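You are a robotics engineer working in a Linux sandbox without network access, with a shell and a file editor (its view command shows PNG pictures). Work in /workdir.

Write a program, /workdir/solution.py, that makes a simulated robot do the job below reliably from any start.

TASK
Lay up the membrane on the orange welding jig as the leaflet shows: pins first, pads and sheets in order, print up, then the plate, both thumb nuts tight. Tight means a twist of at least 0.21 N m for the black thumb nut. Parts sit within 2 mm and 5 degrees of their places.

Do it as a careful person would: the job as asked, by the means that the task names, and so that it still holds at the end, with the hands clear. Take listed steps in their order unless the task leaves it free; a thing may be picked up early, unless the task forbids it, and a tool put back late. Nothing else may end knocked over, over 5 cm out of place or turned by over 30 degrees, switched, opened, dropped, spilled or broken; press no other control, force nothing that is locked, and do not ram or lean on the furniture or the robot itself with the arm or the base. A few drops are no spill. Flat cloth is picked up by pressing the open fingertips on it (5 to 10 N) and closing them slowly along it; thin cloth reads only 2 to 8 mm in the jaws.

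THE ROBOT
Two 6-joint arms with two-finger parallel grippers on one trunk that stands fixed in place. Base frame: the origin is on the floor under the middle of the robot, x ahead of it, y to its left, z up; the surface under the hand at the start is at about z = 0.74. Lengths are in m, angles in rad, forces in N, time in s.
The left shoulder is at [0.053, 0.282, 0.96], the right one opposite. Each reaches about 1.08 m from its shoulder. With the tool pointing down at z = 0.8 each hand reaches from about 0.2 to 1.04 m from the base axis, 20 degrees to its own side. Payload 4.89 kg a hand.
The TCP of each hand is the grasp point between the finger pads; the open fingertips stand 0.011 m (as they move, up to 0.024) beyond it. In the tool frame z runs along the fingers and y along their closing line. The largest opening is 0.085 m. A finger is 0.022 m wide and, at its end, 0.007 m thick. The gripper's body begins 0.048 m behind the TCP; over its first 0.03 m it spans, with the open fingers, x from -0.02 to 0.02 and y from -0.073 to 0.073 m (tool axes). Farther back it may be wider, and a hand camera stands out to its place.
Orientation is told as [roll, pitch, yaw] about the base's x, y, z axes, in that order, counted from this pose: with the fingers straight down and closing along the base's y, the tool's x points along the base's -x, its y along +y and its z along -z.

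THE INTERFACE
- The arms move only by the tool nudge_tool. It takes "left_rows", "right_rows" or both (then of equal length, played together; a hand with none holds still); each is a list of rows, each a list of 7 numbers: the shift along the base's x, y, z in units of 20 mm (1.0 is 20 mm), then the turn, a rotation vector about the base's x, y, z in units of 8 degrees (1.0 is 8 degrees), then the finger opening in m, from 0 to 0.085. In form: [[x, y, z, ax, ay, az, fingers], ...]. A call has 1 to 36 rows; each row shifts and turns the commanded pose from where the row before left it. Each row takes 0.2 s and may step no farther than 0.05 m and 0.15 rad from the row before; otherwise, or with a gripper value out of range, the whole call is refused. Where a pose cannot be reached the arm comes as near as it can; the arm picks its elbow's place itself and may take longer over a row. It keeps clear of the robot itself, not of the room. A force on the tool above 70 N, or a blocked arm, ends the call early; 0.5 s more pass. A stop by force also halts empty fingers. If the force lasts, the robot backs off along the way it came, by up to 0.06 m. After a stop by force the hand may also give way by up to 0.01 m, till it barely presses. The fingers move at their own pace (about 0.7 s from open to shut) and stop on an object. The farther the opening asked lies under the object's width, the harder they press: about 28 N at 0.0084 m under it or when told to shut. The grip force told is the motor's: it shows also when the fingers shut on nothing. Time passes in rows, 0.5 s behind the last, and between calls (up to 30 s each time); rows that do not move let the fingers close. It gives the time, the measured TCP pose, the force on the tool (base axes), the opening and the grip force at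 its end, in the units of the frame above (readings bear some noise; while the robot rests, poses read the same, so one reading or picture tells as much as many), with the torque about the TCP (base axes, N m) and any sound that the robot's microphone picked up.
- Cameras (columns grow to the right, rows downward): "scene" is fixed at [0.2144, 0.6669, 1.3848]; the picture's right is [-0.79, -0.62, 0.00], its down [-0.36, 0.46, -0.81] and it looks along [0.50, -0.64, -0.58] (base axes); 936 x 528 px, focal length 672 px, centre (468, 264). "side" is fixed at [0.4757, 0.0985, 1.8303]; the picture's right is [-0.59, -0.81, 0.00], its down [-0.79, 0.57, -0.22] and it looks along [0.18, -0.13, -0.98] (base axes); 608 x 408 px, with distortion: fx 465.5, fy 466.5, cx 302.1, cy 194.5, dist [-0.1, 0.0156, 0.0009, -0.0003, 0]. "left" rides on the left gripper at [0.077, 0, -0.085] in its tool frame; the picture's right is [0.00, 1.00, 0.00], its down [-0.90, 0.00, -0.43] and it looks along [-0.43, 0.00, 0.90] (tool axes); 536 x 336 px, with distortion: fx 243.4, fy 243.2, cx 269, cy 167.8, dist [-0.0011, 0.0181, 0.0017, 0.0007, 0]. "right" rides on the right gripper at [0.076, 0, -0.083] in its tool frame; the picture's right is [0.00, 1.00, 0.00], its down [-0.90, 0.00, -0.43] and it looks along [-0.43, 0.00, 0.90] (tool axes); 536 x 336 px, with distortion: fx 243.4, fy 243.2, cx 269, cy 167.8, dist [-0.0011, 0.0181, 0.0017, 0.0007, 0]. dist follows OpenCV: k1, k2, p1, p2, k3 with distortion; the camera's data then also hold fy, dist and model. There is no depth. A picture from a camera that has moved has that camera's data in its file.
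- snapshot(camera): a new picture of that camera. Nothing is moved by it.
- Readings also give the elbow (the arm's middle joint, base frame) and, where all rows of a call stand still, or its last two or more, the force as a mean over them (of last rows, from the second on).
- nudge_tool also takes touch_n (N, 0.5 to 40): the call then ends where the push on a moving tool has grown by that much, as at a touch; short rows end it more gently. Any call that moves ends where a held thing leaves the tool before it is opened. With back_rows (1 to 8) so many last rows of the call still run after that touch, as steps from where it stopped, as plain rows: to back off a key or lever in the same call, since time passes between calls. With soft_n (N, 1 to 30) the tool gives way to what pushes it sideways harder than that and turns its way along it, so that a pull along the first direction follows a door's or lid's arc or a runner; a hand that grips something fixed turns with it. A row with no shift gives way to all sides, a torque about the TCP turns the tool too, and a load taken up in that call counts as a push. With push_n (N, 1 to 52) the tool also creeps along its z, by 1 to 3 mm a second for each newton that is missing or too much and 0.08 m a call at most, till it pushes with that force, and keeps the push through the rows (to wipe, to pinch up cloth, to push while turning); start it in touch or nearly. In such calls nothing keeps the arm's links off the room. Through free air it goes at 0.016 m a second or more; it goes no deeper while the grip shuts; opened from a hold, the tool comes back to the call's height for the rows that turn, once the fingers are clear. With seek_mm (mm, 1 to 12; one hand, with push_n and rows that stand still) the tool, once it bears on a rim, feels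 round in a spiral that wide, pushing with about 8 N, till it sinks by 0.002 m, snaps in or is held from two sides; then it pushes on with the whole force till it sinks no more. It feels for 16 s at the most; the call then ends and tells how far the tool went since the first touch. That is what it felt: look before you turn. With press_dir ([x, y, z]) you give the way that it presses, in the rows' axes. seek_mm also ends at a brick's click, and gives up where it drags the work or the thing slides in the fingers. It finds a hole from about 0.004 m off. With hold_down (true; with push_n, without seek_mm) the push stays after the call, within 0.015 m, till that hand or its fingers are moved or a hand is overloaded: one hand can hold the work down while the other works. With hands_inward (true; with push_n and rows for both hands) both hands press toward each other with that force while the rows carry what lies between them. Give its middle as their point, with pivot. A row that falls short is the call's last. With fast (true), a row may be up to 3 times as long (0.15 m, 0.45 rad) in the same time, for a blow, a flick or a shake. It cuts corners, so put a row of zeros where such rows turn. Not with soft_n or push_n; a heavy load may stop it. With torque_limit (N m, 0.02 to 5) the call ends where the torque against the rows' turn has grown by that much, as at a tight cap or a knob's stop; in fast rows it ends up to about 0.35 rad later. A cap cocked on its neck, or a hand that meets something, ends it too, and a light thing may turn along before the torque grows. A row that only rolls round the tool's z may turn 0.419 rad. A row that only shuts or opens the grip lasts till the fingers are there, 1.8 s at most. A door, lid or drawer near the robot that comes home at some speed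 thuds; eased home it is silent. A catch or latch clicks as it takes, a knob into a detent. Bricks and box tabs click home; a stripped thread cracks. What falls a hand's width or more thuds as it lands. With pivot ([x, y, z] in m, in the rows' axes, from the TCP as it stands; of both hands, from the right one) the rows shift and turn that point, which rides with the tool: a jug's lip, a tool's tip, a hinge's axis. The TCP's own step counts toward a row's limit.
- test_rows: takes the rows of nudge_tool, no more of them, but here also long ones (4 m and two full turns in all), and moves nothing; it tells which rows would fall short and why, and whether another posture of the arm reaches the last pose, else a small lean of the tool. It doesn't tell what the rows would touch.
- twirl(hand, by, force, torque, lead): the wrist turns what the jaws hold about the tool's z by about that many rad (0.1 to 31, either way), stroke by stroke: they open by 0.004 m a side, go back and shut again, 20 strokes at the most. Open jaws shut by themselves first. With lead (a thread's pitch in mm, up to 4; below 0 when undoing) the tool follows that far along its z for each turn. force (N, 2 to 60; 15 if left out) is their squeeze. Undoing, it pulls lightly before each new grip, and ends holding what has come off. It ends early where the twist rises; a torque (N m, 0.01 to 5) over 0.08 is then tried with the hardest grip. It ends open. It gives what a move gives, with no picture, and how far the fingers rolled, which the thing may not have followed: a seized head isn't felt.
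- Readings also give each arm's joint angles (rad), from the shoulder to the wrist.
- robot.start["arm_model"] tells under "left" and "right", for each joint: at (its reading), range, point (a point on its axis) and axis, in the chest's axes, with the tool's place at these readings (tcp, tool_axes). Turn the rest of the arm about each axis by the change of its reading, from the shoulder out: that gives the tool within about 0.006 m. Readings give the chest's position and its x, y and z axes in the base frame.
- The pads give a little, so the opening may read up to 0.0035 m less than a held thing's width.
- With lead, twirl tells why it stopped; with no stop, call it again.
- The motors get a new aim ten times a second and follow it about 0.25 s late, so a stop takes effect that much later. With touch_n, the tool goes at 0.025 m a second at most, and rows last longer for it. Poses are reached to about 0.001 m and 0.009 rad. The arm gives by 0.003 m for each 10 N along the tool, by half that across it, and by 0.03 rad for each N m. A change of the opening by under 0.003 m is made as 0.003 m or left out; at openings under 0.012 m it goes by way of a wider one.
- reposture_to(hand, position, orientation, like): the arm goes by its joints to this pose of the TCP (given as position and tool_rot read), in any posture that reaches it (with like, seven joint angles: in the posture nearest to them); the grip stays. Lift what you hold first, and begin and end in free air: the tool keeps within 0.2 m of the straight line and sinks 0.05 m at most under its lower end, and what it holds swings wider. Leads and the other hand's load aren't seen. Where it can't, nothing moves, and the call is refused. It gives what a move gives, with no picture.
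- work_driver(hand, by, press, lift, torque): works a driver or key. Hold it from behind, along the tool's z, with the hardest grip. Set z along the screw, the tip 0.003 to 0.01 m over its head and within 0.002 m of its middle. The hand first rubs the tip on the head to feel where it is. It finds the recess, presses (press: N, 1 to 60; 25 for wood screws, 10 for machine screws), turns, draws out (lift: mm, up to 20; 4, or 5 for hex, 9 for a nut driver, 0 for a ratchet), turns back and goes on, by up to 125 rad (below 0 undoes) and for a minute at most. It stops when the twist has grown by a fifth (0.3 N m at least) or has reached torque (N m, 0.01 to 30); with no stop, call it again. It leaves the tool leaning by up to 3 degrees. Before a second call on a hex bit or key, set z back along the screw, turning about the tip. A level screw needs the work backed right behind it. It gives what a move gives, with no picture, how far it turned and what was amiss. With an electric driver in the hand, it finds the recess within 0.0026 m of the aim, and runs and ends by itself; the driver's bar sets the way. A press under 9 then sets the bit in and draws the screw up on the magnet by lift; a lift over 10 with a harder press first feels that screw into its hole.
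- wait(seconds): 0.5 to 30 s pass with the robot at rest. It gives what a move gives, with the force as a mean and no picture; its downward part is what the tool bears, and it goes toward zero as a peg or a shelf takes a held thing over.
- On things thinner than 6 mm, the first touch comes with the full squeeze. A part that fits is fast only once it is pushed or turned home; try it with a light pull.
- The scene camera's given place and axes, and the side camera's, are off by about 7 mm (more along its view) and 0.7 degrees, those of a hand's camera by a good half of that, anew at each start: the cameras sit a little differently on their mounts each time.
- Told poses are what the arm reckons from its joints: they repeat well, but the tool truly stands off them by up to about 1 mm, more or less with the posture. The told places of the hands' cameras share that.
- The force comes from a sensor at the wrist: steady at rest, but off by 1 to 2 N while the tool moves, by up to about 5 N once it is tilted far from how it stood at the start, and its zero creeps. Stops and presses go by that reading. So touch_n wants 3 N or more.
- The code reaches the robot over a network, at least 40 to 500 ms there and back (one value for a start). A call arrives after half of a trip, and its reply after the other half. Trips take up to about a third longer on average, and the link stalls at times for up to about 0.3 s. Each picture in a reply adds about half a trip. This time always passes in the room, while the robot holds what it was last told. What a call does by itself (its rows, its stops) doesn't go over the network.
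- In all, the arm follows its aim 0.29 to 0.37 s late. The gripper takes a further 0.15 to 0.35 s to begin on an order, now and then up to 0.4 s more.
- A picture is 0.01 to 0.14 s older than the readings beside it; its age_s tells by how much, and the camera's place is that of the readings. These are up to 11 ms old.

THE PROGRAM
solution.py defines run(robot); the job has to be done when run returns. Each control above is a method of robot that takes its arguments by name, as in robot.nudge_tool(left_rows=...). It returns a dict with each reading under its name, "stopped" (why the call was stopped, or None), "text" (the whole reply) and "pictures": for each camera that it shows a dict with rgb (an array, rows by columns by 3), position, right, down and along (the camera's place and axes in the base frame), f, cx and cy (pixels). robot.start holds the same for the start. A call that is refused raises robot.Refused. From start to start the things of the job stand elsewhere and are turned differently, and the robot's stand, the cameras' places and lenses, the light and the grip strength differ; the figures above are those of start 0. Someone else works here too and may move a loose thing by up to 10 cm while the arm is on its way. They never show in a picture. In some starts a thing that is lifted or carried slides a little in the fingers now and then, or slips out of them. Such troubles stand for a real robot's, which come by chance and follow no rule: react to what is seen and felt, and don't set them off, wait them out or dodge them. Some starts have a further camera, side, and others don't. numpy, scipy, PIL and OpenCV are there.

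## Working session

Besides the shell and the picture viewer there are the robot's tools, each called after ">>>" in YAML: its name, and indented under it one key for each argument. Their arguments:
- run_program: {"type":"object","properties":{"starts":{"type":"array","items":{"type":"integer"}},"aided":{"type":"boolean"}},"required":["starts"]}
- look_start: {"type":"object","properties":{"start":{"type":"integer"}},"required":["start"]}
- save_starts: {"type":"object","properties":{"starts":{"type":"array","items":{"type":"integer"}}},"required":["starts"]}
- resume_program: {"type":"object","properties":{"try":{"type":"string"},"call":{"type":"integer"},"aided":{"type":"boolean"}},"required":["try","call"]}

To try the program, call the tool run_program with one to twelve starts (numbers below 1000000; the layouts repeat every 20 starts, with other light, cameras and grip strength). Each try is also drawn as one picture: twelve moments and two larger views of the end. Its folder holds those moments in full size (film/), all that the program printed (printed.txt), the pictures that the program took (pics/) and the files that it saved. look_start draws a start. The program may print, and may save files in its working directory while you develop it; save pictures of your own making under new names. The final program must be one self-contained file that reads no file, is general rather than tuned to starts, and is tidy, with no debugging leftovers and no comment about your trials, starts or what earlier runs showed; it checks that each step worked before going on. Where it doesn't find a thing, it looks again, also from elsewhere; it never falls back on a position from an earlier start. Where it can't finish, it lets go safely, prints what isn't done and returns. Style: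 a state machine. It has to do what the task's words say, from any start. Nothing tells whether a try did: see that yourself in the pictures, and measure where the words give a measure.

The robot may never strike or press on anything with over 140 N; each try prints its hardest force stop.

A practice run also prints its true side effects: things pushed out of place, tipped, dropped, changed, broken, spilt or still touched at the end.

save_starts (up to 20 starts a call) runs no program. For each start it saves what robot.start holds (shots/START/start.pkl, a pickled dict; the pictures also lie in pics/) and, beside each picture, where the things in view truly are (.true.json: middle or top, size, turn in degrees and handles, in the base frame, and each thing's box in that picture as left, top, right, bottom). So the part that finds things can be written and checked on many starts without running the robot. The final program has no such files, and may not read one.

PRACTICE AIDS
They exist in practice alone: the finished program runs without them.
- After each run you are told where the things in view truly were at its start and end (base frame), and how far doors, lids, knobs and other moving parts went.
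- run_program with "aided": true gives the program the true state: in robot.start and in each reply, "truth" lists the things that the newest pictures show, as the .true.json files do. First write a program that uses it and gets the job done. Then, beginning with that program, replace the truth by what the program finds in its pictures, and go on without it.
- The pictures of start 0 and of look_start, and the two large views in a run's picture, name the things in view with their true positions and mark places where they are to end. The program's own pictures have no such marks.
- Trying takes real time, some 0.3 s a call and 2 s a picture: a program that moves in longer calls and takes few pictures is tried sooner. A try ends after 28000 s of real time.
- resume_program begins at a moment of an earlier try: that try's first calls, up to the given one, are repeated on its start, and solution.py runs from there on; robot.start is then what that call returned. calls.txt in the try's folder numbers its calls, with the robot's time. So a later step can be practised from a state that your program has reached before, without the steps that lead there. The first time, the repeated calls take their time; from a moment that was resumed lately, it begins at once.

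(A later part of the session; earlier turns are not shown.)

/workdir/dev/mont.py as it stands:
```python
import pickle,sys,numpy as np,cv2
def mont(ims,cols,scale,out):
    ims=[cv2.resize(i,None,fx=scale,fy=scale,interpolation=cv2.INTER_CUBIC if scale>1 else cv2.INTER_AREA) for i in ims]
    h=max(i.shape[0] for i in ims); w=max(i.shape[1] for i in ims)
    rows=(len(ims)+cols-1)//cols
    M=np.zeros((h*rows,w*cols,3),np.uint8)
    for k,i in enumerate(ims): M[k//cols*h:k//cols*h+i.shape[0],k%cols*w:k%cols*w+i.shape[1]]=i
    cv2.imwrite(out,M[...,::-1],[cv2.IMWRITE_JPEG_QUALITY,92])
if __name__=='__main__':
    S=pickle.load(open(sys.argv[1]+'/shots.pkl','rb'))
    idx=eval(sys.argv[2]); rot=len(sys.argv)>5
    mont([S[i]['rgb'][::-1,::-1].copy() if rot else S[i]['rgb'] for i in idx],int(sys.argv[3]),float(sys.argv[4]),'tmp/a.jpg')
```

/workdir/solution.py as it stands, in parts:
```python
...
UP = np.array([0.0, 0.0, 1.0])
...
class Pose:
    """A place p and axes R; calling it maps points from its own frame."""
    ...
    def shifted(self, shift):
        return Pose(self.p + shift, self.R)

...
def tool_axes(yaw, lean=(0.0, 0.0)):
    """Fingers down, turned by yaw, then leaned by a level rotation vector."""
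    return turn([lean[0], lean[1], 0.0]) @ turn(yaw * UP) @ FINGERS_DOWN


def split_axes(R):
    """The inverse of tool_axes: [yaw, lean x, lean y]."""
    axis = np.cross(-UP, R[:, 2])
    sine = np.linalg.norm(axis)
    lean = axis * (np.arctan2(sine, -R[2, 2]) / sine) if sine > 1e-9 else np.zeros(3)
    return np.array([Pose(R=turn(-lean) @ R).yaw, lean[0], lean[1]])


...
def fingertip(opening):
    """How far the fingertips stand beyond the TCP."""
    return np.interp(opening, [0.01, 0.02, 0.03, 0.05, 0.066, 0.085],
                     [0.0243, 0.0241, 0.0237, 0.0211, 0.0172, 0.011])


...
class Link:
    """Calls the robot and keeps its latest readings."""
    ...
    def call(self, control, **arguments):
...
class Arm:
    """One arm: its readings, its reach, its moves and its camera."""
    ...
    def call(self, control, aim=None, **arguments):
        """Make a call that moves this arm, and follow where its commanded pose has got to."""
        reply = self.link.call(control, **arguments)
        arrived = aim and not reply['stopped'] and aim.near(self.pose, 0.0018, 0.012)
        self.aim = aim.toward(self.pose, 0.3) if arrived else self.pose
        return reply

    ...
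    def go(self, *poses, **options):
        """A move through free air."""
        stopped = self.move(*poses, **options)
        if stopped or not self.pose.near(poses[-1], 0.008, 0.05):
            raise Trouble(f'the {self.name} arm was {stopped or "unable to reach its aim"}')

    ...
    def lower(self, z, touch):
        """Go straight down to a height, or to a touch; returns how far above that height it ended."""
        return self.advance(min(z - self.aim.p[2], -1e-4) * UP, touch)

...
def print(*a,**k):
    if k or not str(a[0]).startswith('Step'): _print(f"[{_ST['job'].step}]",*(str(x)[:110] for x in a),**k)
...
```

```bash
cd /workdir && grep -n -B3 "stops so far" runs/026_start214/log.txt | head -8 | cut -c1-330; echo; awk '$2>545 && $2<680' runs/029_start224/calls.txt | tr '\n' ';'; echo; ls runs/029_start224/pics | grep png | tr '\n' ' '
```

```text
276-   354 l nudge_tool n=2 {} p=[0.6702, 0.0035, 0.8614] rot=[-0.005, 0.001, -1.576] F=[0.4, -0.6, -0.5] T=[0.09, 0.04, 0.02] w=0.0847 0.0 
277-   look #57
278-   356 l nudge_tool n=3 {} p=[0.6737, -0.0322, 0.8261] rot=[-0.003, 0.0, -1.571] F=[0.3, -0.3, 0.0] T=[0.03, 0.03, 0.01] w=0.0 20.3 
279:   360 l nudge_tool n=17 {'touch_n': 4.0} p=[0.6733, -0.0317, 0.7968] rot=[-0.005, 0.0, -1.572] F=[0.0, -0.9, 0.2] T=[0.08, 0.01, 0.0] w=0.0 15.1 stops so far: 1, the hardest at 70 N | stopped in row 16 (left hand): the force on the tool passed its limit at 70 N (the readings are from after the stop); the commanded pose is n
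280:   361 l nudge_tool n=2 {} p=[0.6733, -0.0317, 0.835] rot=[-0.005, 0.0, -1.571] F=[0.6, -0.4, -0.6] T=[0.03, 0.07, 0.0] w=0.0 20.1 stops so far: 1, the hardest at 70 N
--
283-== 361 step 6 choose
284-   plan white [ 0.6491 -0.3261  0.7688] tilt 0 yaw -1 right c1.6 o0.064 g[ -0. -32.  13.] ang[89.  0.  0.] -> seat [ 0.669 -0.033  0.773] ang[90.  0.  0.]  cpu 0.6

300 546.6 s nudge_tool;301 548.6 s nudge_tool;302 551.4 s nudge_tool;303 551.6 s snapshot;304 556.2 s nudge_tool;305 556.4 s snapshot;306 558.9 s nudge_tool;307 560.0 s nudge_tool;308 561.2 s nudge_tool;309 562.4 s nudge_tool;310 563.6 s nudge_tool;311 563.8 s snapshot;312 568.2 s nudge_tool;313 568.4 s snapshot;314 571.4 s nudge_tool;315 573.0 s nudge_tool;316 575.1 s nudge_tool;317 579.0 s nudge_tool;318 580.2 s nudge_tool;319 586.7 s nudge_tool;320 586.9 s snapshot;321 588.4 s nudge_tool;322 588.6 s snapshot;323 590.3 s nudge_tool;324 590.5 s snapshot;325 592.2 s nudge_tool;326 593.6 s nudge_tool;327 596.4 s nudge_tool;328 598.3 s nudge_tool;329 600.9 s nudge_tool;330 603.7 s nudge_tool;331 603.8 s snapshot;332 606.3 s nudge_tool;333 607.5 s nudge_tool;334 607.7 s snapshot;335 610.1 s nudge_tool;336 610.2 s snapshot;337 612.6 s nudge_tool;338 612.8 s snapshot;339 615.2 s nudge_tool;340 618.8 s nudge_tool;341 618.9 s snapshot;342 621.9 s nudge_tool;343 623.5 s nudge_tool;344 625.5 s nudge_tool;345 625.6 s snapshot;346 627.7 s nudge_tool;347 631.3 s nudge_tool;348 632.5 s nudge_tool;349 637.9 s nudge_tool;350 638.1 s snapshot;351 639.6 s nudge_tool;352 639.7 s snapshot;353 641.0 s nudge_tool;354 641.1 s snapshot;355 643.2 s nudge_tool;356 644.6 s nudge_tool;357 647.6 s nudge_tool;358 650.0 s nudge_tool;359 651.5 s nudge_tool;360 652.9 s nudge_tool;361 654.7 s nudge_tool;362 656.1 s nudge_tool;363 657.7 s nudge_tool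;364 657.8 s snapshot;365 659.5 s nudge_tool;366 659.7 s snapshot;367 661.2 s nudge_tool;368 661.4 s snapshot;369 663.0 s nudge_tool;370 663.2 s snapshot;371 664.9 s nudge_tool;372 665.0 s snapshot;373 666.5 s nudge_tool;374 666.7 s snapshot;375 671.5 s nudge_tool;376 671.7 s snapshot;377 673.1 s nudge_tool;378 673.3 s snapshot;379 674.6 s nudge_tool;380 674.8 s snapshot;381 676.3 s nudge_tool;382 677.7 s nudge_tool;383 678.8 s nudge_tool;
000_left.png 000_right.png 000_scene.png 000_side.png 002_left.png 004_right.png 008_left.png 011_left.png 013_left.png 016_left.png 018_left.png 026_right.png 028_right.png 031_right.png 033_right.png 035_right.png 042_right.png 045_right.png 047_right.png 049_right.png 052_right.png 054_right.png 056_right.png 060_left.png 062_left.png 065_left.png 067_left.png 069_left.png 072_left.png 074_left.png 078_right.png 080_right.png 083_right.png 104_left.png 107_left.png 109_left.png 127_left.png 129_left.png 131_left.png 155_right.png 157_right.png 159_right.png 166_right.png 169_right.png 172_right.png 174_right.png 182_right.png 184_right.png 186_right.png 195_right.png 198_right.png 200_right.png 203_right.png 205_right.png 210_right.png 216_left.png 218_left.png 221_left.png 227_left.png 229_left.png 236_left.png 239_left.png 241_left.png 246_left.png 252_right.png 254_right.png 256_right.png 258_right.png 261_right.png 263_right.png 265_right.png 267_right.png 269_right.png 271_right.png 274_right.png 276_right.png 282_right.png 284_right.png 286_right.png 289_right.png 291_right.png 295_right.png 299_right.png 306_left.png 308_left.png 310_left.png 317_left.png 319_left.png 322_left.png 324_left.png 328_left.png 333_left.png 335_left.png 337_left.png 344_left.png 346_left.png 352_left.png 354_left.png 362_left.png 364_left.png 366_left.png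 374_left.png 377_left.png 379_left.png 381_left.png 384_left.png 388_left.png 394_left.png 396_left.png 398_left.png 408_left.png 410_left.png 412_left.png 414_left.png 416_left.png 418_left.png 421_left.png 423_left.png 425_left.png 436_left.png 438_left.png 440_left.png 442_left.png 444_left.png 446_left.png 449_left.png 451_left.png 453_left.png 460_left.png 463_left.png 477_right.png 479_right.png 482_right.png 497_right.png 499_right.png 501_right.png 509_right.png 511_right.png 
```

```bash
cd /workdir && grep -h "feel check_layer plate\|feel check_nut" runs/0[2-3]*/log.txt | awk '{print $2,$3,$4}' | sort | uniq -c | sort -k2,2 -k4,4n | awk '{printf "%s %s:%s  ", $2,$4,$1} END{print ""}'; for k in pad green yellow white blue; do echo $k; grep -h "feel check_layer $k" runs/0[2-3]*/log.txt | awk '{print $4}' | sort -n | uniq -c | awk '{printf "%s:%s ", $2,$1} END{print ""}'; done
```

```text
check_layer -0.5:6  check_layer -0.4:7  check_layer -0.3:7  check_layer -0.2:9  check_layer -0.1:5  check_layer 0.0:5  check_nut -0.4:2  check_nut -0.3:1  check_nut -0.2:3  check_nut -0.1:13  check_nut -0.0:3  check_nut 0.0:9  check_nut 0.1:9  check_nut 0.2:1  check_nut 0.5:1  
pad
-0.6:1 -0.5:3 -0.4:4 -0.3:16 -0.2:17 -0.1:19 0.0:14 0.1:12 0.2:4 0.3:1 2.0:1 2.1:1 2.5:2 2.6:1 2.7:1 2.8:2 2.9:3 3.0:3 3.1:2 3.2:2 4.7:3 4.8:4 4.9:4 5.0:4 5.1:3 5.2:4 5.3:2 6.5:1 6.7:3 6.8:1 6.9:2 7.0:1 7.1:3 7.2:1 7.3:1 7.4:3 8.1:1 8.3:1 9.5:2 9.6:1 9.8:1 10.5:3 10.6:1 
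green
-0.6:1 -0.5:3 -0.4:2 -0.3:10 -0.2:9 -0.1:8 0.0:7 0.1:5 0.2:2 13.9:1 
yellow
-0.4:3 -0.3:11 -0.2:9 -0.1:9 0.0:13 0.1:1 0.2:1 13.0:1 
white
-0.5:1 -0.4:7 -0.3:9 -0.2:8 -0.1:11 0.0:3 0.1:5 0.2:2 
blue
-0.6:3 -0.5:2 -0.4:6 -0.3:10 -0.2:7 -0.1:8 0.0:7 0.1:2 11.0:2 11.1:3 11.2:1 11.4:1 
```

```bash
cd /workdir && grep -H "passed its limit" runs/*/log.txt | sed 's/runs\///; s/\/log.txt//' | cut -c1-260 | tail -40
```

```text
019_start129:   394 r nudge_tool n=12 {'touch_n': 4.0} p=[0.773, 0.0669, 0.796] rot=[0.003, 0.0, -1.572] F=[-1.3, -0.2, -0.2] T=[0.0, -0.11, 0.01] w=0.0 16.8 stops so far: 1, the hardest at 70 N | stopped in row 12 (right hand): the force on the tool passed it
021_start143:   496 r nudge_tool n=4 {'push_n': 8} p=[0.6852, -0.0166, 0.7729] rot=[0.005, -0.004, -0.084] F=[0.0, -0.5, 0.3] T=[0.06, 0.04, -0.01] w=0.0 25.2 stops so far: 1, the hardest at 70 N | stopped in row 1 (right hand): the force on the tool passed it
021_start154:   488 r nudge_tool n=18 {'touch_n': 4.0} p=[0.3279, -0.2323, 0.7584] rot=[0.0, -0.002, 1.576] F=[-0.6, 0.0, -0.4] T=[0.0, -0.09, 0.02] w=0.0 15.8 stops so far: 1, the hardest at 70 N | stopped in row 18 (right hand): the force on the tool passed 
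026_start214:   360 l nudge_tool n=17 {'touch_n': 4.0} p=[0.6733, -0.0317, 0.7968] rot=[-0.005, 0.0, -1.572] F=[0.0, -0.9, 0.2] T=[0.08, 0.01, 0.0] w=0.0 15.1 stops so far: 1, the hardest at 70 N | stopped in row 16 (left hand): the force on the tool passed it
```

```bash
cd /workdir && cat > tmp/m1.py <<'E'
import cv2,numpy as np,sys
ims=[cv2.imread(f'/workdir/runs/029_start224/pics/{n}_left.png') for n in sys.argv[1:]]
ims=[cv2.putText(i,n,(5,20),0,0.7,(0,255,255),2) for i,n in zip(ims,sys.argv[1:])]
while len(ims)%3: ims.append(ims[0]*0)
cv2.imwrite('/workdir/tmp/m1.png',np.vstack([np.hstack(ims[i:i+3]) for i in range(0,len(ims),3)]))
E
tmp/py tmp/m1.py 362 364 366 374 377 379 381 384 388
```

```text
(no output)
```

View /workdir/tmp/m1.png

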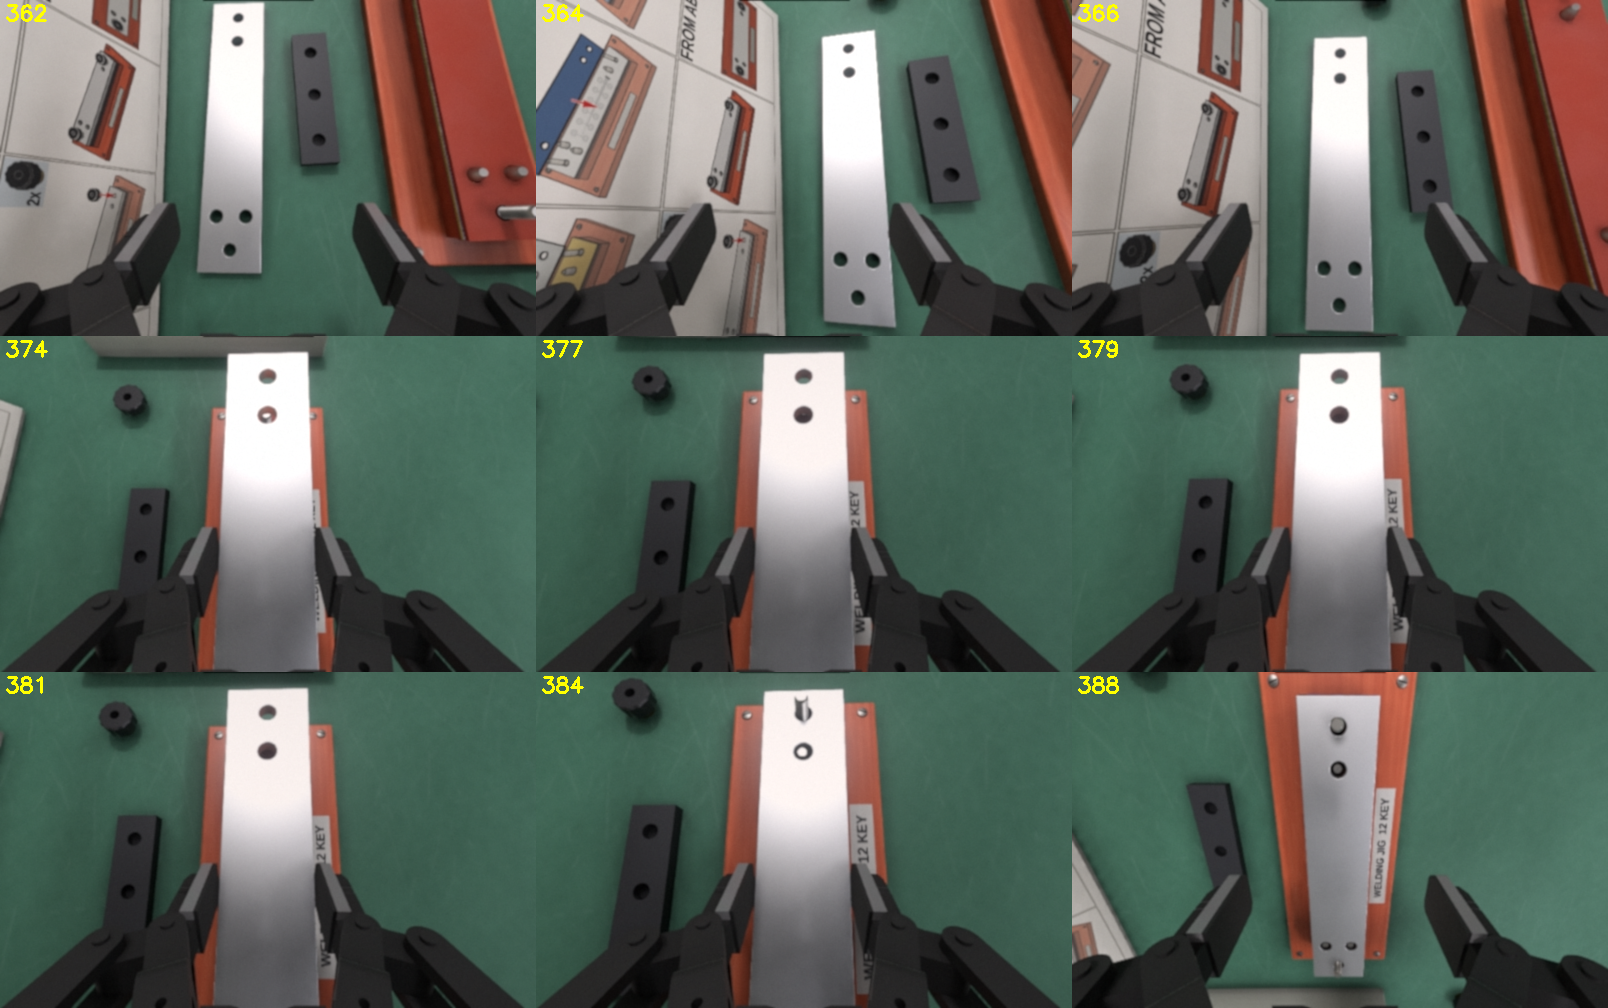

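```bash
cd /workdir && tmp/py tmp/m1.py 398 408 412 425 436 440 453 460 463
```

```text
(no output)
```

View /workdir/tmp/m1.png

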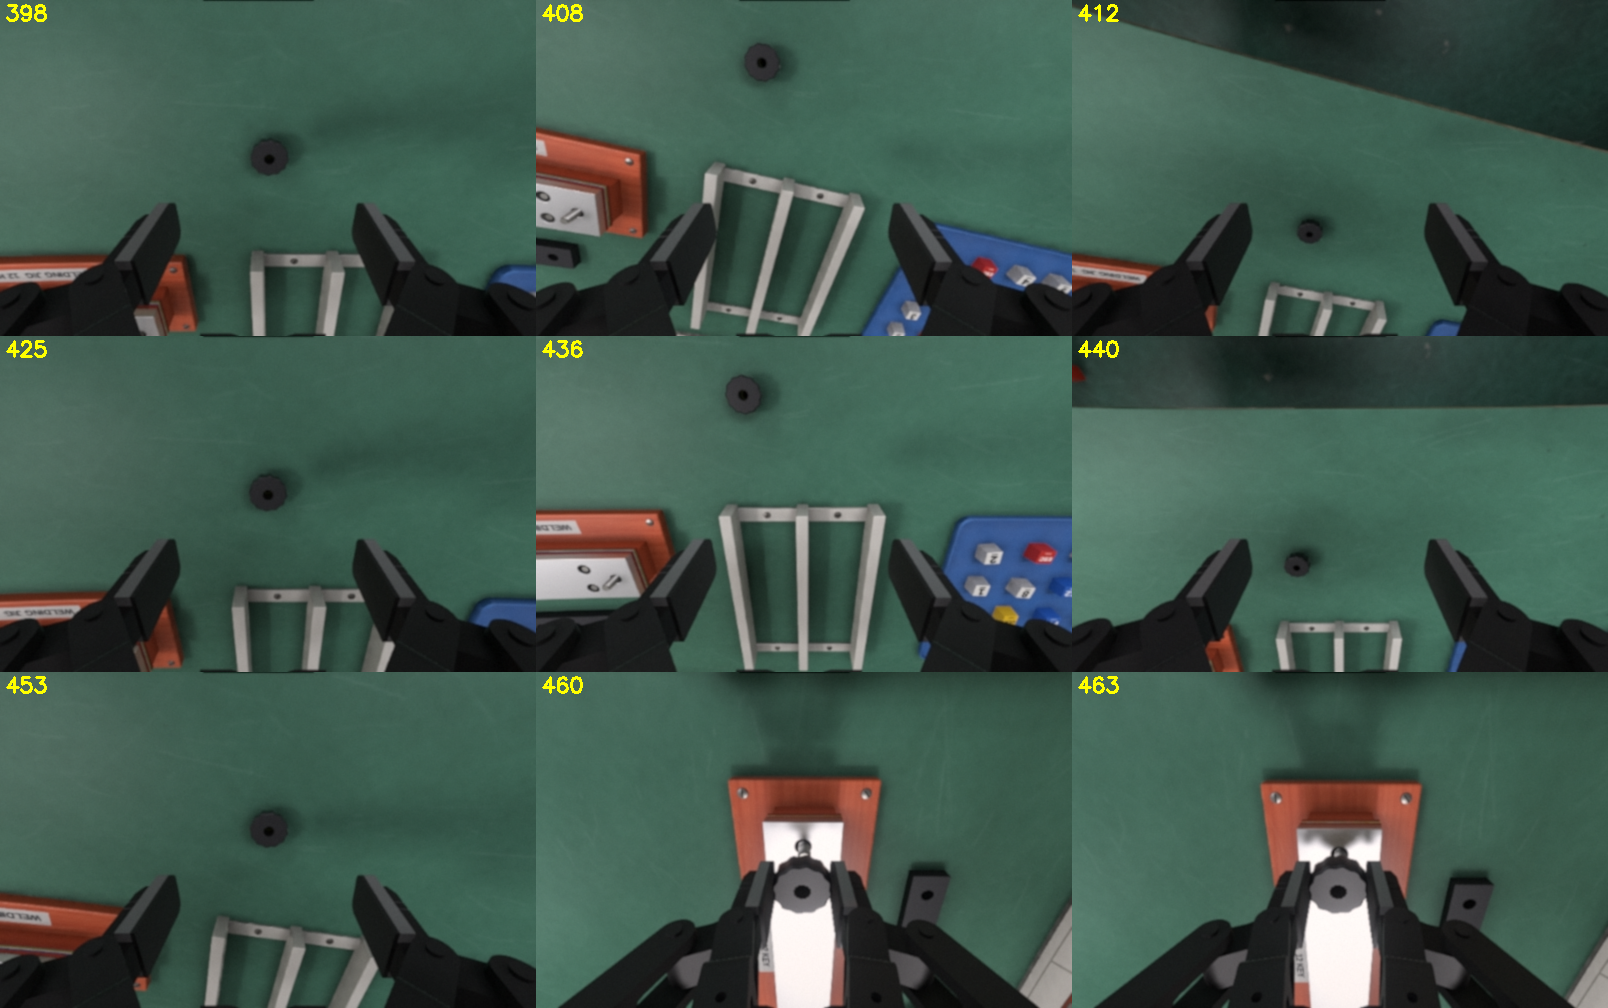

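```bash
cd /workdir && cat > dev/probe1.py <<'E'

def run(robot):
    link=Link(robot); arm=Arm(link,'left')
    def tr():
        r=link.call('snapshot',camera='left')
        print([(t['name'][:14],t['centre'],t['yaw'],t.get('tilt')) for t in r['truth'] if 'plate' in t['name'] or 'pin' in t['name']])
    print([(t['name'][:14],t['centre'],t['yaw'],t.get('tilt')) for t in robot.start['truth'] if 'plate' in t['name'] or 'pin' in t['name']])
    home=arm.pose; axes=tool_axes(np.copysign(np.pi/2,split_axes(arm.aim.R)[0]))
    def feel(x,y,force):
        touch=Pose(np.array([0.77+x,0.067+y,0.786])+fingertip(0.0)*UP,axes)
        arm.go(touch.shifted(0.025*UP),opening=0.0,rest=3)
        h=arm.lower(touch.p[2]-0.004-force*0.0003,force)-0.004-force*0.0003
        print('feel',x,y,force,round(h*1000,2),link.reply['left_wrist_force'])
        arm.go(touch.shifted(0.025*UP))
    for y in (0,-0.06,0.06): feel(0.004,y,4)
    arm.go(home,opening=0.085); tr()
    for y in (-0.06,0.06): feel(0.004,y,15)
    arm.go(home,opening=0.085); tr()
    for y in (0,-0.06,0.06): feel(0.004,y,4)
E
cat dev/src/[a-h]_*.py dev/probe1.py > solution.py
```

```text
(no output)
```

>>> resume_program:
  try: "029_start224"
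  call: 331
  aided: true

```text
start 224: the program ran to its end; ended at 660 s after 28 calls; force stops 0; side effects: none; picture: runs/031_start224/film.png
truly, at the start (base frame, m): silicone pad middle [0.832, 0.364, 0.769], turned -89.0 degrees; green circuit sheet middle [0.914, -0.228, 0.768], turned -91.0 degrees; yellow spacer sheet middle [0.914, 0.36, 0.768], turned -89.0 degrees; white circuit sheet middle [0.75, -0.226, 0.768], turned -91.0 degrees; blue face sheet middle [0.75, 0.362, 0.768], turned -89.0 degrees; silicone pad middle [0.832, -0.23, 0.769], turned -91.0 degrees; pressure plate middle [0.952, 0.087, 0.744], turned -93.0 degrees; register pin middle [0.602, 0.221, 0.754], turned -94.0 degrees; register pin middle [0.88, 0.067, 0.758], turned -90.0 degrees; register pin middle [0.858, -0.033, 0.754], turned 120.0 degrees; black thumb nut middle [0.601, 0.299, 0.749], turned 160.0 degrees; black thumb nut middle [0.907, -0.086, 0.749], turned -129.0 degrees
truly, at the end (base frame, m): silicone pad middle [0.771, 0.067, 0.776], turned -90.0 degrees; green circuit sheet middle [0.77, 0.067, 0.771], turned -90.0 degrees; yellow spacer sheet middle [0.77, 0.067, 0.772], turned -90.0 degrees; white circuit sheet middle [0.77, 0.067, 0.773], turned -90.0 degrees; blue face sheet middle [0.771, 0.067, 0.774], turned -90.0 degrees; silicone pad middle [0.77, 0.068, 0.769], turned -90.0 degrees; pressure plate middle [0.703, 0.121, 0.752], turned -90.0 degrees; register pin middle [0.77, -0.015, 0.771], turned 169.0 degrees; black thumb nut middle [0.601, 0.299, 0.749], turned 160.0 degrees; black thumb nut middle [0.907, -0.086, 0.749], turned -129.0 degrees; leaflet middle [1.111, 0.131, 0.873], turned -90.0 degrees
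[('pressure plate', [0.769, 0.067, 0.835], -90.0, 2), ('register pin', [0.758, 0.15, 0.77], -43.0, 0), ('register pin', [0.782, 0.149, 0.77], -110.0, 0), ('register pin', [0.77, -0.014, 0.77], 169.0, 0)]
feel 0.004 0 4 13.7 [-14.8, 0.0, 7.7]
feel 0.004 -0.06 4 21.5 [-8.1, 2.0, 2.3]
feel 0.004 0.06 4 25.2 [-0.1, -1.0, -2.0]
[('pressure plate', [0.703, 0.121, 0.752], -90.0, 161), ('register pin', [0.758, 0.149, 0.771], -39.0, 2), ('register pin', [0.782, 0.149, 0.771], -104.0, 3), ('register pin', [0.77, -0.015, 0.771], 169.0, 2)]
feel 0.004 -0.06 15 -8.0 [-0.4, -0.2, 0.3]
feel 0.004 0.06 15 -8.8 [-0.2, -0.6, -0.3]
[('pressure plate', [0.703, 0.121, 0.752], -90.0, 161), ('register pin', [0.758, 0.149, 0.771], -39.0, 2), ('register pin', [0.782, 0.149, 0.771], -104.0, 2), ('register pin', [0.77, -0.015, 0.771], 169.0, 2)]
feel 0.004 0 4 -5.5 [-0.1, -0.7, 0.0]
feel 0.004 -0.06 4 -5.0 [0.1, -0.4, -0.1]
feel 0.004 0.06 4 -4.8 [-0.1, -0.6, 0.2]
```

>>> resume_program:
  try: "029_start224"
  call: 345
  aided: true

```text
start 224: the program ran to its end; ended at 684 s after 28 calls; force stops 0; side effects: none; picture: runs/032_start224/film.png
truly, at the start (base frame, m): silicone pad middle [0.832, 0.364, 0.769], turned -89.0 degrees; green circuit sheet middle [0.914, -0.228, 0.768], turned -91.0 degrees; yellow spacer sheet middle [0.914, 0.36, 0.768], turned -89.0 degrees; white circuit sheet middle [0.75, -0.226, 0.768], turned -91.0 degrees; blue face sheet middle [0.75, 0.362, 0.768], turned -89.0 degrees; silicone pad middle [0.832, -0.23, 0.769], turned -91.0 degrees; pressure plate middle [0.952, 0.087, 0.744], turned -93.0 degrees; register pin middle [0.602, 0.221, 0.754], turned -94.0 degrees; register pin middle [0.88, 0.067, 0.758], turned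 -90.0 degrees; register pin middle [0.858, -0.033, 0.754], turned 120.0 degrees; black thumb nut middle [0.601, 0.299, 0.749], turned 160.0 degrees; black thumb nut middle [0.907, -0.086, 0.749], turned -129.0 degrees
truly, at the end (base frame, m): silicone pad middle [0.77, 0.068, 0.776], turned -90.0 degrees; yellow spacer sheet middle [0.77, 0.067, 0.772], turned -90.0 degrees; white circuit sheet middle [0.77, 0.067, 0.773], turned -90.0 degrees; blue face sheet middle [0.77, 0.067, 0.774], turned -90.0 degrees; silicone pad middle [0.77, 0.068, 0.769], turned -90.0 degrees; pressure plate middle [0.769, 0.069, 0.783], turned -90.0 degrees; register pin middle [0.758, 0.15, 0.771], turned -44.0 degrees; register pin middle [0.782, 0.15, 0.771], turned -110.0 degrees; register pin middle [0.77, -0.014, 0.771], turned 169.0 degrees; black thumb nut middle [0.601, 0.299, 0.749], turned 160.0 degrees; black thumb nut middle [0.907, -0.086, 0.749], turned -129.0 degrees; leaflet middle [1.111, 0.131, 0.873], turned -90.0 degrees
[('pressure plate', [0.769, 0.069, 0.783], -90.0, 0), ('register pin', [0.758, 0.15, 0.771], -44.0, 2), ('register pin', [0.782, 0.15, 0.771], -110.0, 3), ('register pin', [0.77, -0.014, 0.771], 169.0, 2)]
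feel 0.004 0 4 -0.1 [-0.5, 0.1, 0.4]
feel 0.004 -0.06 4 -0.1 [-0.4, -0.7, 0.3]
feel 0.004 0.06 4 -0.2 [-0.6, 0.2, 0.5]
[('pressure plate', [0.769, 0.069, 0.783], -90.0, 0), ('register pin', [0.758, 0.15, 0.771], -44.0, 2), ('register pin', [0.782, 0.15, 0.771], -110.0, 3), ('register pin', [0.77, -0.014, 0.771], 169.0, 2)]
feel 0.004 -0.06 15 -0.0 [-0.7, -0.2, 1.0]
feel 0.004 0.06 15 -0.1 [-0.5, -0.1, 0.8]
[('pressure plate', [0.769, 0.069, 0.783], -90.0, 0), ('register pin', [0.758, 0.15, 0.771], -44.0, 2), ('register pin', [0.782, 0.15, 0.771], -110.0, 3), ('register pin', [0.77, -0.014, 0.771], 169.0, 2)]
feel 0.004 0 4 -0.2 [-0.3, -0.2, 0.6]
feel 0.004 -0.06 4 0.1 [-0.4, -0.8, 0.8]
feel 0.004 0.06 4 -0.1 [-0.7, -0.5, 1.2]
```

```bash
cd /workdir && cat dev/src/b_view.py dev/src/c_fit.py; grep -n "^def \|^class " dev/src/d_find.py
```

```text
# ---------------------------------------------------------------- pictures

class View:
    """A picture from a hand camera, with the correction of that camera's mounting."""

    def __init__(self, picture, tool, opening, mounting):
        self.rgb = picture['rgb'].astype(np.float32)
        u, _, vt = np.linalg.svd(np.array([picture[k] for k in ('right', 'down', 'along')]).T)
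        self.told = Pose(picture['position'], u @ vt)
        self.focal = np.array([picture['f'], picture.get('fy', picture['f'])])
        self.centre = np.array([picture['cx'], picture['cy']])
        self.dist = np.array(picture.get('dist', np.zeros(5)), float)
        self.tool, self.opening = tool, opening
        self.remount(mounting)

    def remount(self, mounting):
        self.camera = self.told.nudged(mounting)
        self.clear = np.zeros(self.rgb.shape[:2], np.float32)
        self.clear[3:-1, 1:-1] = 1
        for piece in hand_pieces(self.opening):
            self.cover(self.clear, self.tool(piece))
        self.clear = cv2.erode(self.clear, np.ones((5, 5), np.uint8))

    def nudged(self, change):
        other = copy(self)
        other.camera = self.camera.nudged(change)
        return other

    def without(self, boxes):
        """The same view, blind wherever one of the boxes shows."""
        other = copy(self)
        other.clear = self.clear.copy()
        for box in boxes:
            self.cover(other.clear, box.corners(0.001))
        return other

    def project(self, points):
        q = (np.asarray(points, float) - self.camera.p) @ self.camera.R
        depth = np.maximum(q[..., 2], 1e-3)
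        x, y = np.clip(q[..., 0] / depth, -9, 9), np.clip(q[..., 1] / depth, -9, 9)
        r2 = np.minimum(x * x + y * y, 2.0)
        k1, k2, p1, p2, k3 = self.dist
        gain = 1 + r2 * (k1 + r2 * (k2 + r2 * k3))
        return self.centre + self.focal * np.stack(
            [x * gain + 2 * p1 * x * y + p2 * (r2 + 2 * x * x),
             y * gain + 2 * p2 * x * y + p1 * (r2 + 2 * y * y)], -1)

    def pixel_size(self, point):
        return np.linalg.norm(point - self.camera.p) / self.focal[0]

    def faces(self, points, slant=1.6):
        """Whether it looks down on points steeply enough."""
        sight = points - self.camera.p
        return np.hypot(sight[..., 0], sight[..., 1]) < -slant * sight[..., 2]

    def colours(self, points):
        """The colours of those of a two-dimensional array of points that are in view."""
        pixels = self.project(points)
        return self.sample(self.rgb, pixels)[self.sample(self.clear, pixels) > 0.99]

    def shows(self, point):
        return self.faces(point, 1.2) and len(self.colours([[point]])) > 0

    def cover(self, mask, points):
        """Strike a convex solid, as far as it is in front of the camera, out of a mask."""
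        between = (points + np.linspace(0, 1, 12)[:, None, None, None] * (points[:, None] - points)).reshape(-1, 3)
        q = (between - self.camera.p) @ self.camera.R
        between = between[np.hypot(q[:, 0], q[:, 1]) < 4 * q[:, 2]]
        if len(between):
            cv2.fillConvexPoly(mask, cv2.convexHull(np.round(self.project(between)).astype(np.int32)), 0)

    @staticmethod
    def sample(image, pixels):
        """Values of an image at a two-dimensional array of pixel places."""
        pixels = pixels.astype(np.float32)
        return cv2.remap(image, pixels[..., 0], pixels[..., 1], cv2.INTER_LINEAR)


# ---------------------------------------------------------------- fitting outlines to pictures
# An outline is an array of rows [point, tangent]; seen from above, its inside lies on the left.

def ring(x, y, z, radius, count=14):
    angle = np.arange(count) * 2 * np.pi / count
    c, s, zero = np.cos(angle), np.sin(angle), np.zeros(count)
    return np.stack([x + radius * c, y + radius * s, z + zero, -s, c, zero], -1)


def rectangle(x, y, z, width, length, step=0.004):
    rows = []
    for tx, ty in ((0, 1), (-1, 0), (0, -1), (1, 0)):
        half = (length if ty else width) / 2 - 0.003
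        for along in np.linspace(-half, half, int(2 * half / step) + 2):
            rows.append([x + ty * width / 2 + tx * along, y - tx * length / 2 + ty * along, z, tx, ty, 0])
    return np.array(rows)


def hole(outline):
    return outline * (1, 1, 1, -1, -1, -1)


def sharp_edges(outline, eye, depth):
    """Those top edges of a solid that show no side face, of this depth, to the eye."""
    sight = eye - outline[:, :3]
    return outline[depth * np.sum(sight * np.cross(outline[:, 3:], UP), 1) < 0.0004 * sight[:, 2]]


def trace(view, away, outline, pose, reach):
    """Look for an edge within reach pixels of each point of an outline.

    The image away grows across the edge; with three channels, it is about zero inside.
    """
    at = view.project(pose(outline[:, :3]))
    along = unit(view.project(pose(outline[:, :3] + 1e-4 * outline[:, 3:])) - at + 1e-9)
    out = along[:, ::-1] * (-1, 1)
    steps = np.arange(-reach - 2, reach + 2.1, 0.5)
    lines = at[:, None] + steps[:, None] * out[:, None]
    profile = sum(view.sample(away, lines + k * along[:, None]) for k in (-1, 0, 1)) / 3
    rise = ndimage.gaussian_filter1d(profile, 1.5, axis=1, order=1, mode='nearest')
    if away.ndim == 3:
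        beyond = np.minimum(np.arange(len(steps)) + 4, len(steps) - 1)
        rise = np.sum(rise * unit(profile[:, beyond] + 1e-3), -1)
    nearness = (abs(steps) <= reach) / (1 + 0.5 * (steps / reach) ** 2)
    best = np.clip(np.argmax(rise * nearness, 1), 1, len(steps) - 2)
    before, peak, after = (rise[np.arange(len(best)), best + k] for k in (-1, 0, 1))
    offset = steps[best] + np.clip((before - after) / np.minimum(before + after - 2 * peak, -1e-9), -2, 2) / 4
    seen = view.sample(view.clear, lines).min(1) > 0.99
    strength = np.where(seen & (peak > 0.9 * np.maximum(before, after)), np.clip(peak / 4 - 0.2, 0, 1), 0)
    return at + offset[:, None] * out, out, strength, seen


@dataclass
class Fit:
    pose: Pose
    mounting: np.ndarray        # what the cameras have to be nudged by
    share: float                # how much of the outline in view lies on an edge
    count: int                  # how many of its points do


def fit_outline(sights, pose, spread, mounting_spread=(0,) * 6, reaches=(5, 3, 2, 2), bleed=0.05):
    """Fit a pose to sights: each is a view, an image as trace takes it, and an outline.

    The spreads tell how far the pose (in its own axes) and the cameras may be off, and bleed by
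    how many pixels all edges may seem grown or shrunk.
    """
    spread = np.r_[spread, mounting_spread, bleed]
    free = np.flatnonzero(spread)
    change = np.zeros(13)

    def misses(change):
        moved = pose.nudged(change[:6])
        return change[12] + np.concatenate([
            np.sum((view.nudged(change[6:12]).project(moved(outline[:, :3])) - place) * out, 1)
            for (view, _, outline), (place, out, _, _) in zip(sights, edges)])

    for reach in reaches:
        edges = [trace(view.nudged(change[6:12]), away, outline, pose.nudged(change[:6]), reach)
                 for view, away, outline in sights]
        strength = np.concatenate([edge[2] for edge in edges])
        start, miss = change.copy(), misses(change)
        slopes = np.array([(misses(change + 1e-3 * spread * np.eye(13)[k]) - miss) * 1e3 for k in free])
        for scale in reach * np.array([1, 0.7, 0.5, 0.35, 0.3, 0.3]):
            left = miss + (change - start)[free] / spread[free] @ slopes
            weighted = slopes * strength / (1 + (left / scale) ** 2) ** 2
            pull = weighted @ left + change[free] / spread[free]
            change[free] -= np.linalg.solve(weighted @ slopes.T + np.eye(len(free)), pull) * spread[free]
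    good = int(np.sum((abs(misses(change)) < 0.8) & (strength > 0.2)))
    seen = sum(edge[3].sum() for edge in edges)
    return Fit(pose.nudged(change[:6]), change[6:12], good / max(seen, 1), good)


# ---------------------------------------------------------------- fitting silhouettes to pictures

COMPASS = discs((1.0, 0.0))[:, :2] @ turn(0.05 * UP)[:2, :2]


def contrast(view, evidence, solids, band):
    """For each convex solid, from -1 to 1: the evidence in a band inside its silhouette, less that outside."""
    pixels = view.project(solids)
    hull = np.take_along_axis(pixels, np.argmax(pixels @ COMPASS.T, 1)[..., None], 1)
    edge = np.roll(hull, -1, 1) - hull
    length = np.linalg.norm(edge, axis=-1)
    inward = unit(edge[..., ::-1] * (-1, 1) + 1e-9) * band / view.pixel_size(solids[0].mean(0))
    along = hull[:, :, None] + edge[:, :, None] * ((np.arange(9) + 0.5) / 9)[:, None]
    depth = inward[:, :, None] * np.tile([0.25, 0.6, 1.0], 3)[:, None]
    inside, outside = (view.sample(evidence, places.reshape(len(solids), -1, 2)).reshape(*length.shape, -1).mean(-1)
                       for places in (along + depth, along - depth))
    return np.sum((inside - outside) * length, 1) / (2 * length.sum(1) + 1e-6)


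def fit_silhouettes(clues, part, spread, count=160):
    """The best score and pose of a part that a random search finds, within a spread about its middle.

    Each clue is a view, an image of evidence, points that span a solid in the part's frame, and a band.
    """
    middle = Pose(part.middle, part.pose.R)
    half = part.size * UP / 2
    clues = [(view, evidence * view.clear, points - half, band) for view, evidence, points, band in clues]

    def scores(steps):
        axes, places = middle.R @ turn(steps[:, 3:]), middle(steps[:, None, :3])
        return sum(contrast(view, evidence, points @ axes.transpose(0, 2, 1) + places, band)
                   for view, evidence, points, band in clues) / len({clue[0] for clue in clues})

    random = np.random.default_rng(0)
    mean, covariance = np.zeros(6), np.diag(np.square(spread))
    for _ in range(9):
        steps = np.vstack([mean, random.multivariate_normal(mean, covariance, count)])
        best = steps[np.argsort(-scores(steps))[:count // 8]]
        mean, covariance = best.mean(0), 0.7 * np.cov(best.T) + 0.3 * covariance
    return scores(mean[None])[0], middle.nudged(mean) * Pose(-half)
5:def hue(rgb):
10:def hue_distances(rgb):
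15:def colour_evidence(rgb, name):
22:def light_evidence(rgb):
26:def dark_evidence(rgb):
30:def layer_evidence(rgb, kind, near_jig=False):
42:def brass_evidence(rgb):
48:def nut_evidence(rgb):
52:def blanked(rgb, seen):
58:def stands_out(image, size):
63:def steel_evidence(rgb, pixel_size):
72:def bore_evidence(rgb, pixel_size):
78:def within(x, y, width, length):
82:def framed(x, y, width, length, margin):
87:def ringed(x, y, radius, inner, outer):
93:def degrees(*arguments):
97:class Chart:
146:def find_jig(views, area, bench):
157:def fit_jig(views, pose):
169:def find_holder(views, area, bench):
180:def find_leaflet(views, area, bench):
200:def layer_outline(kind):
207:def fit_layer(views, kind, pose, spread, reaches):
221:def holes_found(views, kind, pose):
236:def best_layer(views, kind, fits, merit):
242:def lengthwise(pose, step):
247:def fit_held_layer(view, kind, grip):
268:def fit_resting_layer(views, part):
281:def shows_on_top(view, kind, under, pose):
290:def fit_nut(views, pose, spread):
303:def wrong_way_up(views, pose):
313:def fit_tipped_nut(views, part):
330:def fit_pin(views, pose):
346:def fit_lying_pin(views, part):
356:def refit(views, part):
374:class Scan:
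438:class FallScan(Scan):
```

```bash
cd /workdir && cat dev/data.py tmp/z2.py; awk '/step 9 lay_layer/,/step 9 next_step/' runs/030_start224/log.txt | cut -c1-230
```

```text
import sys,glob,pickle,importlib,numpy as np,cv2,subprocess
sys.path.insert(0,'/workdir/dev'); sys.path.insert(0,'/workdir/tmp')
subprocess.run('cat /workdir/dev/src/[a-h]_*.py > /workdir/tmp/sol.py',shell=True)
from sol import *
import sol
from mont import mont
np.set_printoptions(precision=4,suppress=True,linewidth=160)
def mkview(s,mount=None):
    p=dict(s['pic']); p['rgb']=cv2.imdecode(p['rgb'],1)
    v=View(p,Pose(*s['tool']),s['w'],np.zeros(6) if mount is None else mount); v.tag=s['tag']; v.hand=s['hand']; return v
def load(start):
    d=pickle.load(open(glob.glob(f'/workdir/runs/0*_start{start}/data.pkl')[0],'rb'))
    V=[mkview(s) for s in d['shots']]
    T={}
    for s in d['shots']:
        for t in s['truth']:
            if not any(k[0]==t['name'] and np.hypot(k[1]-t['centre'][0],k[2]-t['centre'][1])<0.004 for k in T): T[(t['name'],*t['centre'])]=t
    return d['J'],V,list(T.values())
STARTS=[20,21,22,23,24,25,26,27,28,29,30,31,32,34,36,50]
def show(v):
    im=np.clip(v.rgb,0,255).astype(np.uint8).copy()
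    cs,_=cv2.findContours((v.clear<0.5).astype(np.uint8),cv2.RETR_LIST,cv2.CHAIN_APPROX_SIMPLE)
    cv2.drawContours(im,cs,-1,(255,0,255),1); return im
import os
def jig_outline(eye):
    o=[sharp_edges(rectangle(0,0,0.012,0.11,0.29),eye,0.012),hole(rectangle(-0.040,0,0.012,0.0164,0.121))]
    o+=[hole(ring(x,y,0.0125,0.0037,10)) for x,y in SCREWS]
    return np.vstack(o)
def loadc(start):
    J,V,T=load(start); fn=f'/workdir/tmp/cal_{start}.pkl'
    if not os.path.exists(fn):
        C={}
        for h in ('left','right'):
            W=[v for v in V if v.hand==h and v.tag=='cal']; P=Pose(J)
            S=[(v,v.rgb[...,1]-v.rgb[...,0],jig_outline(P.inverse()(v.camera.p))) for v in W]
            f=fit_outline(S,P,(.01,.01,0,0,0,.05),(.004,)*3+(.01,)*3,reaches=(12,8,4,2,2))
            C[h]=(f.mounting,f.pose.p,f.pose.R)
        pickle.dump(C,open(fn,'wb'))
    C=pickle.load(open(fn,'rb'))
    for v in V: v.remount(C[v.hand][0]); v.jig=Pose(*C[v.hand][1:])
    return J,V,T
def ortho(v,pose,x,y,res):
    X,Y=np.meshgrid(np.arange(x[1],x[0],-res),np.arange(y[1],y[0],-res),indexing='ij')
    px=v.project(pose(np.stack([X,Y,0*X],-1)))
    return v.sample(v.rgb,px),v.sample(v.clear,px)

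def loadrun(run):
    d=pickle.load(open(glob.glob(f'/workdir/runs/{run}*/data.pkl')[0],'rb'))
    V=[]
    for s in d['shots']:
        v=mkview(s,s['mount']); v.truth=s['truth']; v.t=s['t']; v.step=s['step']; v.jig=Pose(*d['jigs'][s['hand']]) if s['hand'] in d['jigs'] else None; V.append(v)
    return V
def big(v,k=2,crop=None):
    im=np.clip(v.rgb,0,255).astype(np.uint8)
    im=cv2.resize(im,None,fx=k,fy=k,interpolation=cv2.INTER_CUBIC)
    return im
def draw(im,v,pts,k=2,c=(255,0,255)):
    for u in v.project(pts): cv2.circle(im,tuple(np.round(((u+0.5)*k-0.5)*16).astype(int)),12,c,-1,cv2.LINE_AA,4)
    return im
from data import *
import os,sys,re
for d in sys.argv[1:]:
    d=glob.glob(f'/workdir/runs/{d}*')[0]
    D=pickle.load(open(d+'/data.pkl','rb'))['shots']
    L=open(d+'/log.txt').read()
    old={int(m[1]):(float(m[2]),np.array(m[3].split(),float),np.array(m[4].split(),float)) for m in re.finditer(r'look #(\d+)\n   inhand share (\S+) n \d+ d \[(.*?)\] rot \[(.*?)\]',L)}
    n=0
    for k,s in enumerate(D):
        kind=LEAFLET[s['step']]
        if s['held'] and kind in LAYERS and s['tag'] in('carry_layer','lay_layer'):
            v=mkview(s,s['mount']); held=Pose(*s['held']); f=fit_held_layer(v,kind,held); c=held*v.tool.inverse()*f.pose; n+=1
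            o=old[k]; r=np.degrees(turn_vector(c.R))
            if np.abs(c.p*1000-o[1]).max()>0.8 or np.abs(r-o[2]).max()>0.7 or abs(c.p[1])>0.003 or f.share<0.55:
                print(os.path.basename(d),k,kind,s['tag'],'off',round(held.p[1]*1000),'n',f.count,round(f.share,2),'holes',round(holes_found([v],kind,f.pose),1),(c.p*1000).round(1),r.round(1),'old',o,flush=True)
    print(os.path.basename(d),n,'done',flush=True)
== 634 step 9 lay_layer
   look #95
   inhand share 0.95 n 104 d [-1.3  0.2 -2.6] rot [-0.47  0.41  0.07] truth [0.769, 0.068, 0.833] yaw -90.0 tilt 2 err [-1.2 -0.4 -1.2]
   637 l nudge_tool n=2 {} p=[0.7698, 0.0744, 0.8294] rot=[-0.01, 0.792, 1.567] F=[0.1, 1.3, -4.1] T=[-0.26, 0.01, 0.0] w=0.0502 20.6 
   look #96
   inhand share 0.89 n 97 d [ 0.  -0.   0.5] rot [ 0.02  0.5  -0.06] truth [0.77, 0.068, 0.808] yaw -90.0 tilt 1 err [-1.2 -0.6 -0.8]
   643 l nudge_tool n=15 {'touch_n': 6.0} p=[0.77, 0.074, 0.8034] rot=[-0.014, 0.793, 1.564] F=[-0.5, 0.8, -1.2] T=[-0.27, -0.11, -0.07] w=0.0502 20.6 
   look #97
   inhand share 0.99 n 108 d [-0.2  0.1  0.4] rot [-0.03  0.29 -0.03] truth [0.77, 0.068, 0.782] yaw -90.0 tilt 1 err [-1.1 -0.9 -0.4]
   647 l nudge_tool n=3 {} p=[0.7698, 0.074, 0.8025] rot=[-0.014, 0.794, 1.564] F=[-0.4, 1.3, -1.1] T=[-0.23, -0.04, 0.03] w=0.0589 0.0 
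   648 l nudge_tool n=4 {} p=[0.7702, 0.0741, 0.8345] rot=[-0.014, 0.792, 1.564] F=[-0.3, 1.8, -1.4] T=[-0.31, -0.07, 0.01] w=0.0589 0.1 
== 648 step 9 check_layer
   651 l nudge_tool n=8 {} p=[0.7689, 0.0322, 0.8673] rot=[0.002, 0.0, 1.569] F=[-0.1, -0.1, -0.5] T=[0.02, -0.01, -0.02] w=0.0851 0.0 
   look #98
   652 l nudge_tool n=3 {} p=[0.7649, 0.0673, 0.8379] rot=[0.002, 0.002, 1.571] F=[-0.4, -0.7, -0.2] T=[0.11, -0.07, -0.01] w=0.0 17.6 
   656 l nudge_tool n=16 {'touch_n': 4.0} p=[0.7646, 0.0668, 0.8094] rot=[0.003, 0.002, 1.571] F=[-0.1, -0.2, 1.0] T=[0.04, 0.03, 0.0] w=0.0 14.5 stopped in row 15 (left hand): the force on the tool changed by as much as was asked
   658 l nudge_tool n=2 {} p=[0.7649, 0.067, 0.834] rot=[0.002, 0.002, 1.571] F=[0.0, -0.1, -0.1] T=[0.02, -0.01, -0.03] w=0.0 18.2 
   feel check_layer plate 0.0
== 658 step 9 next_step
```

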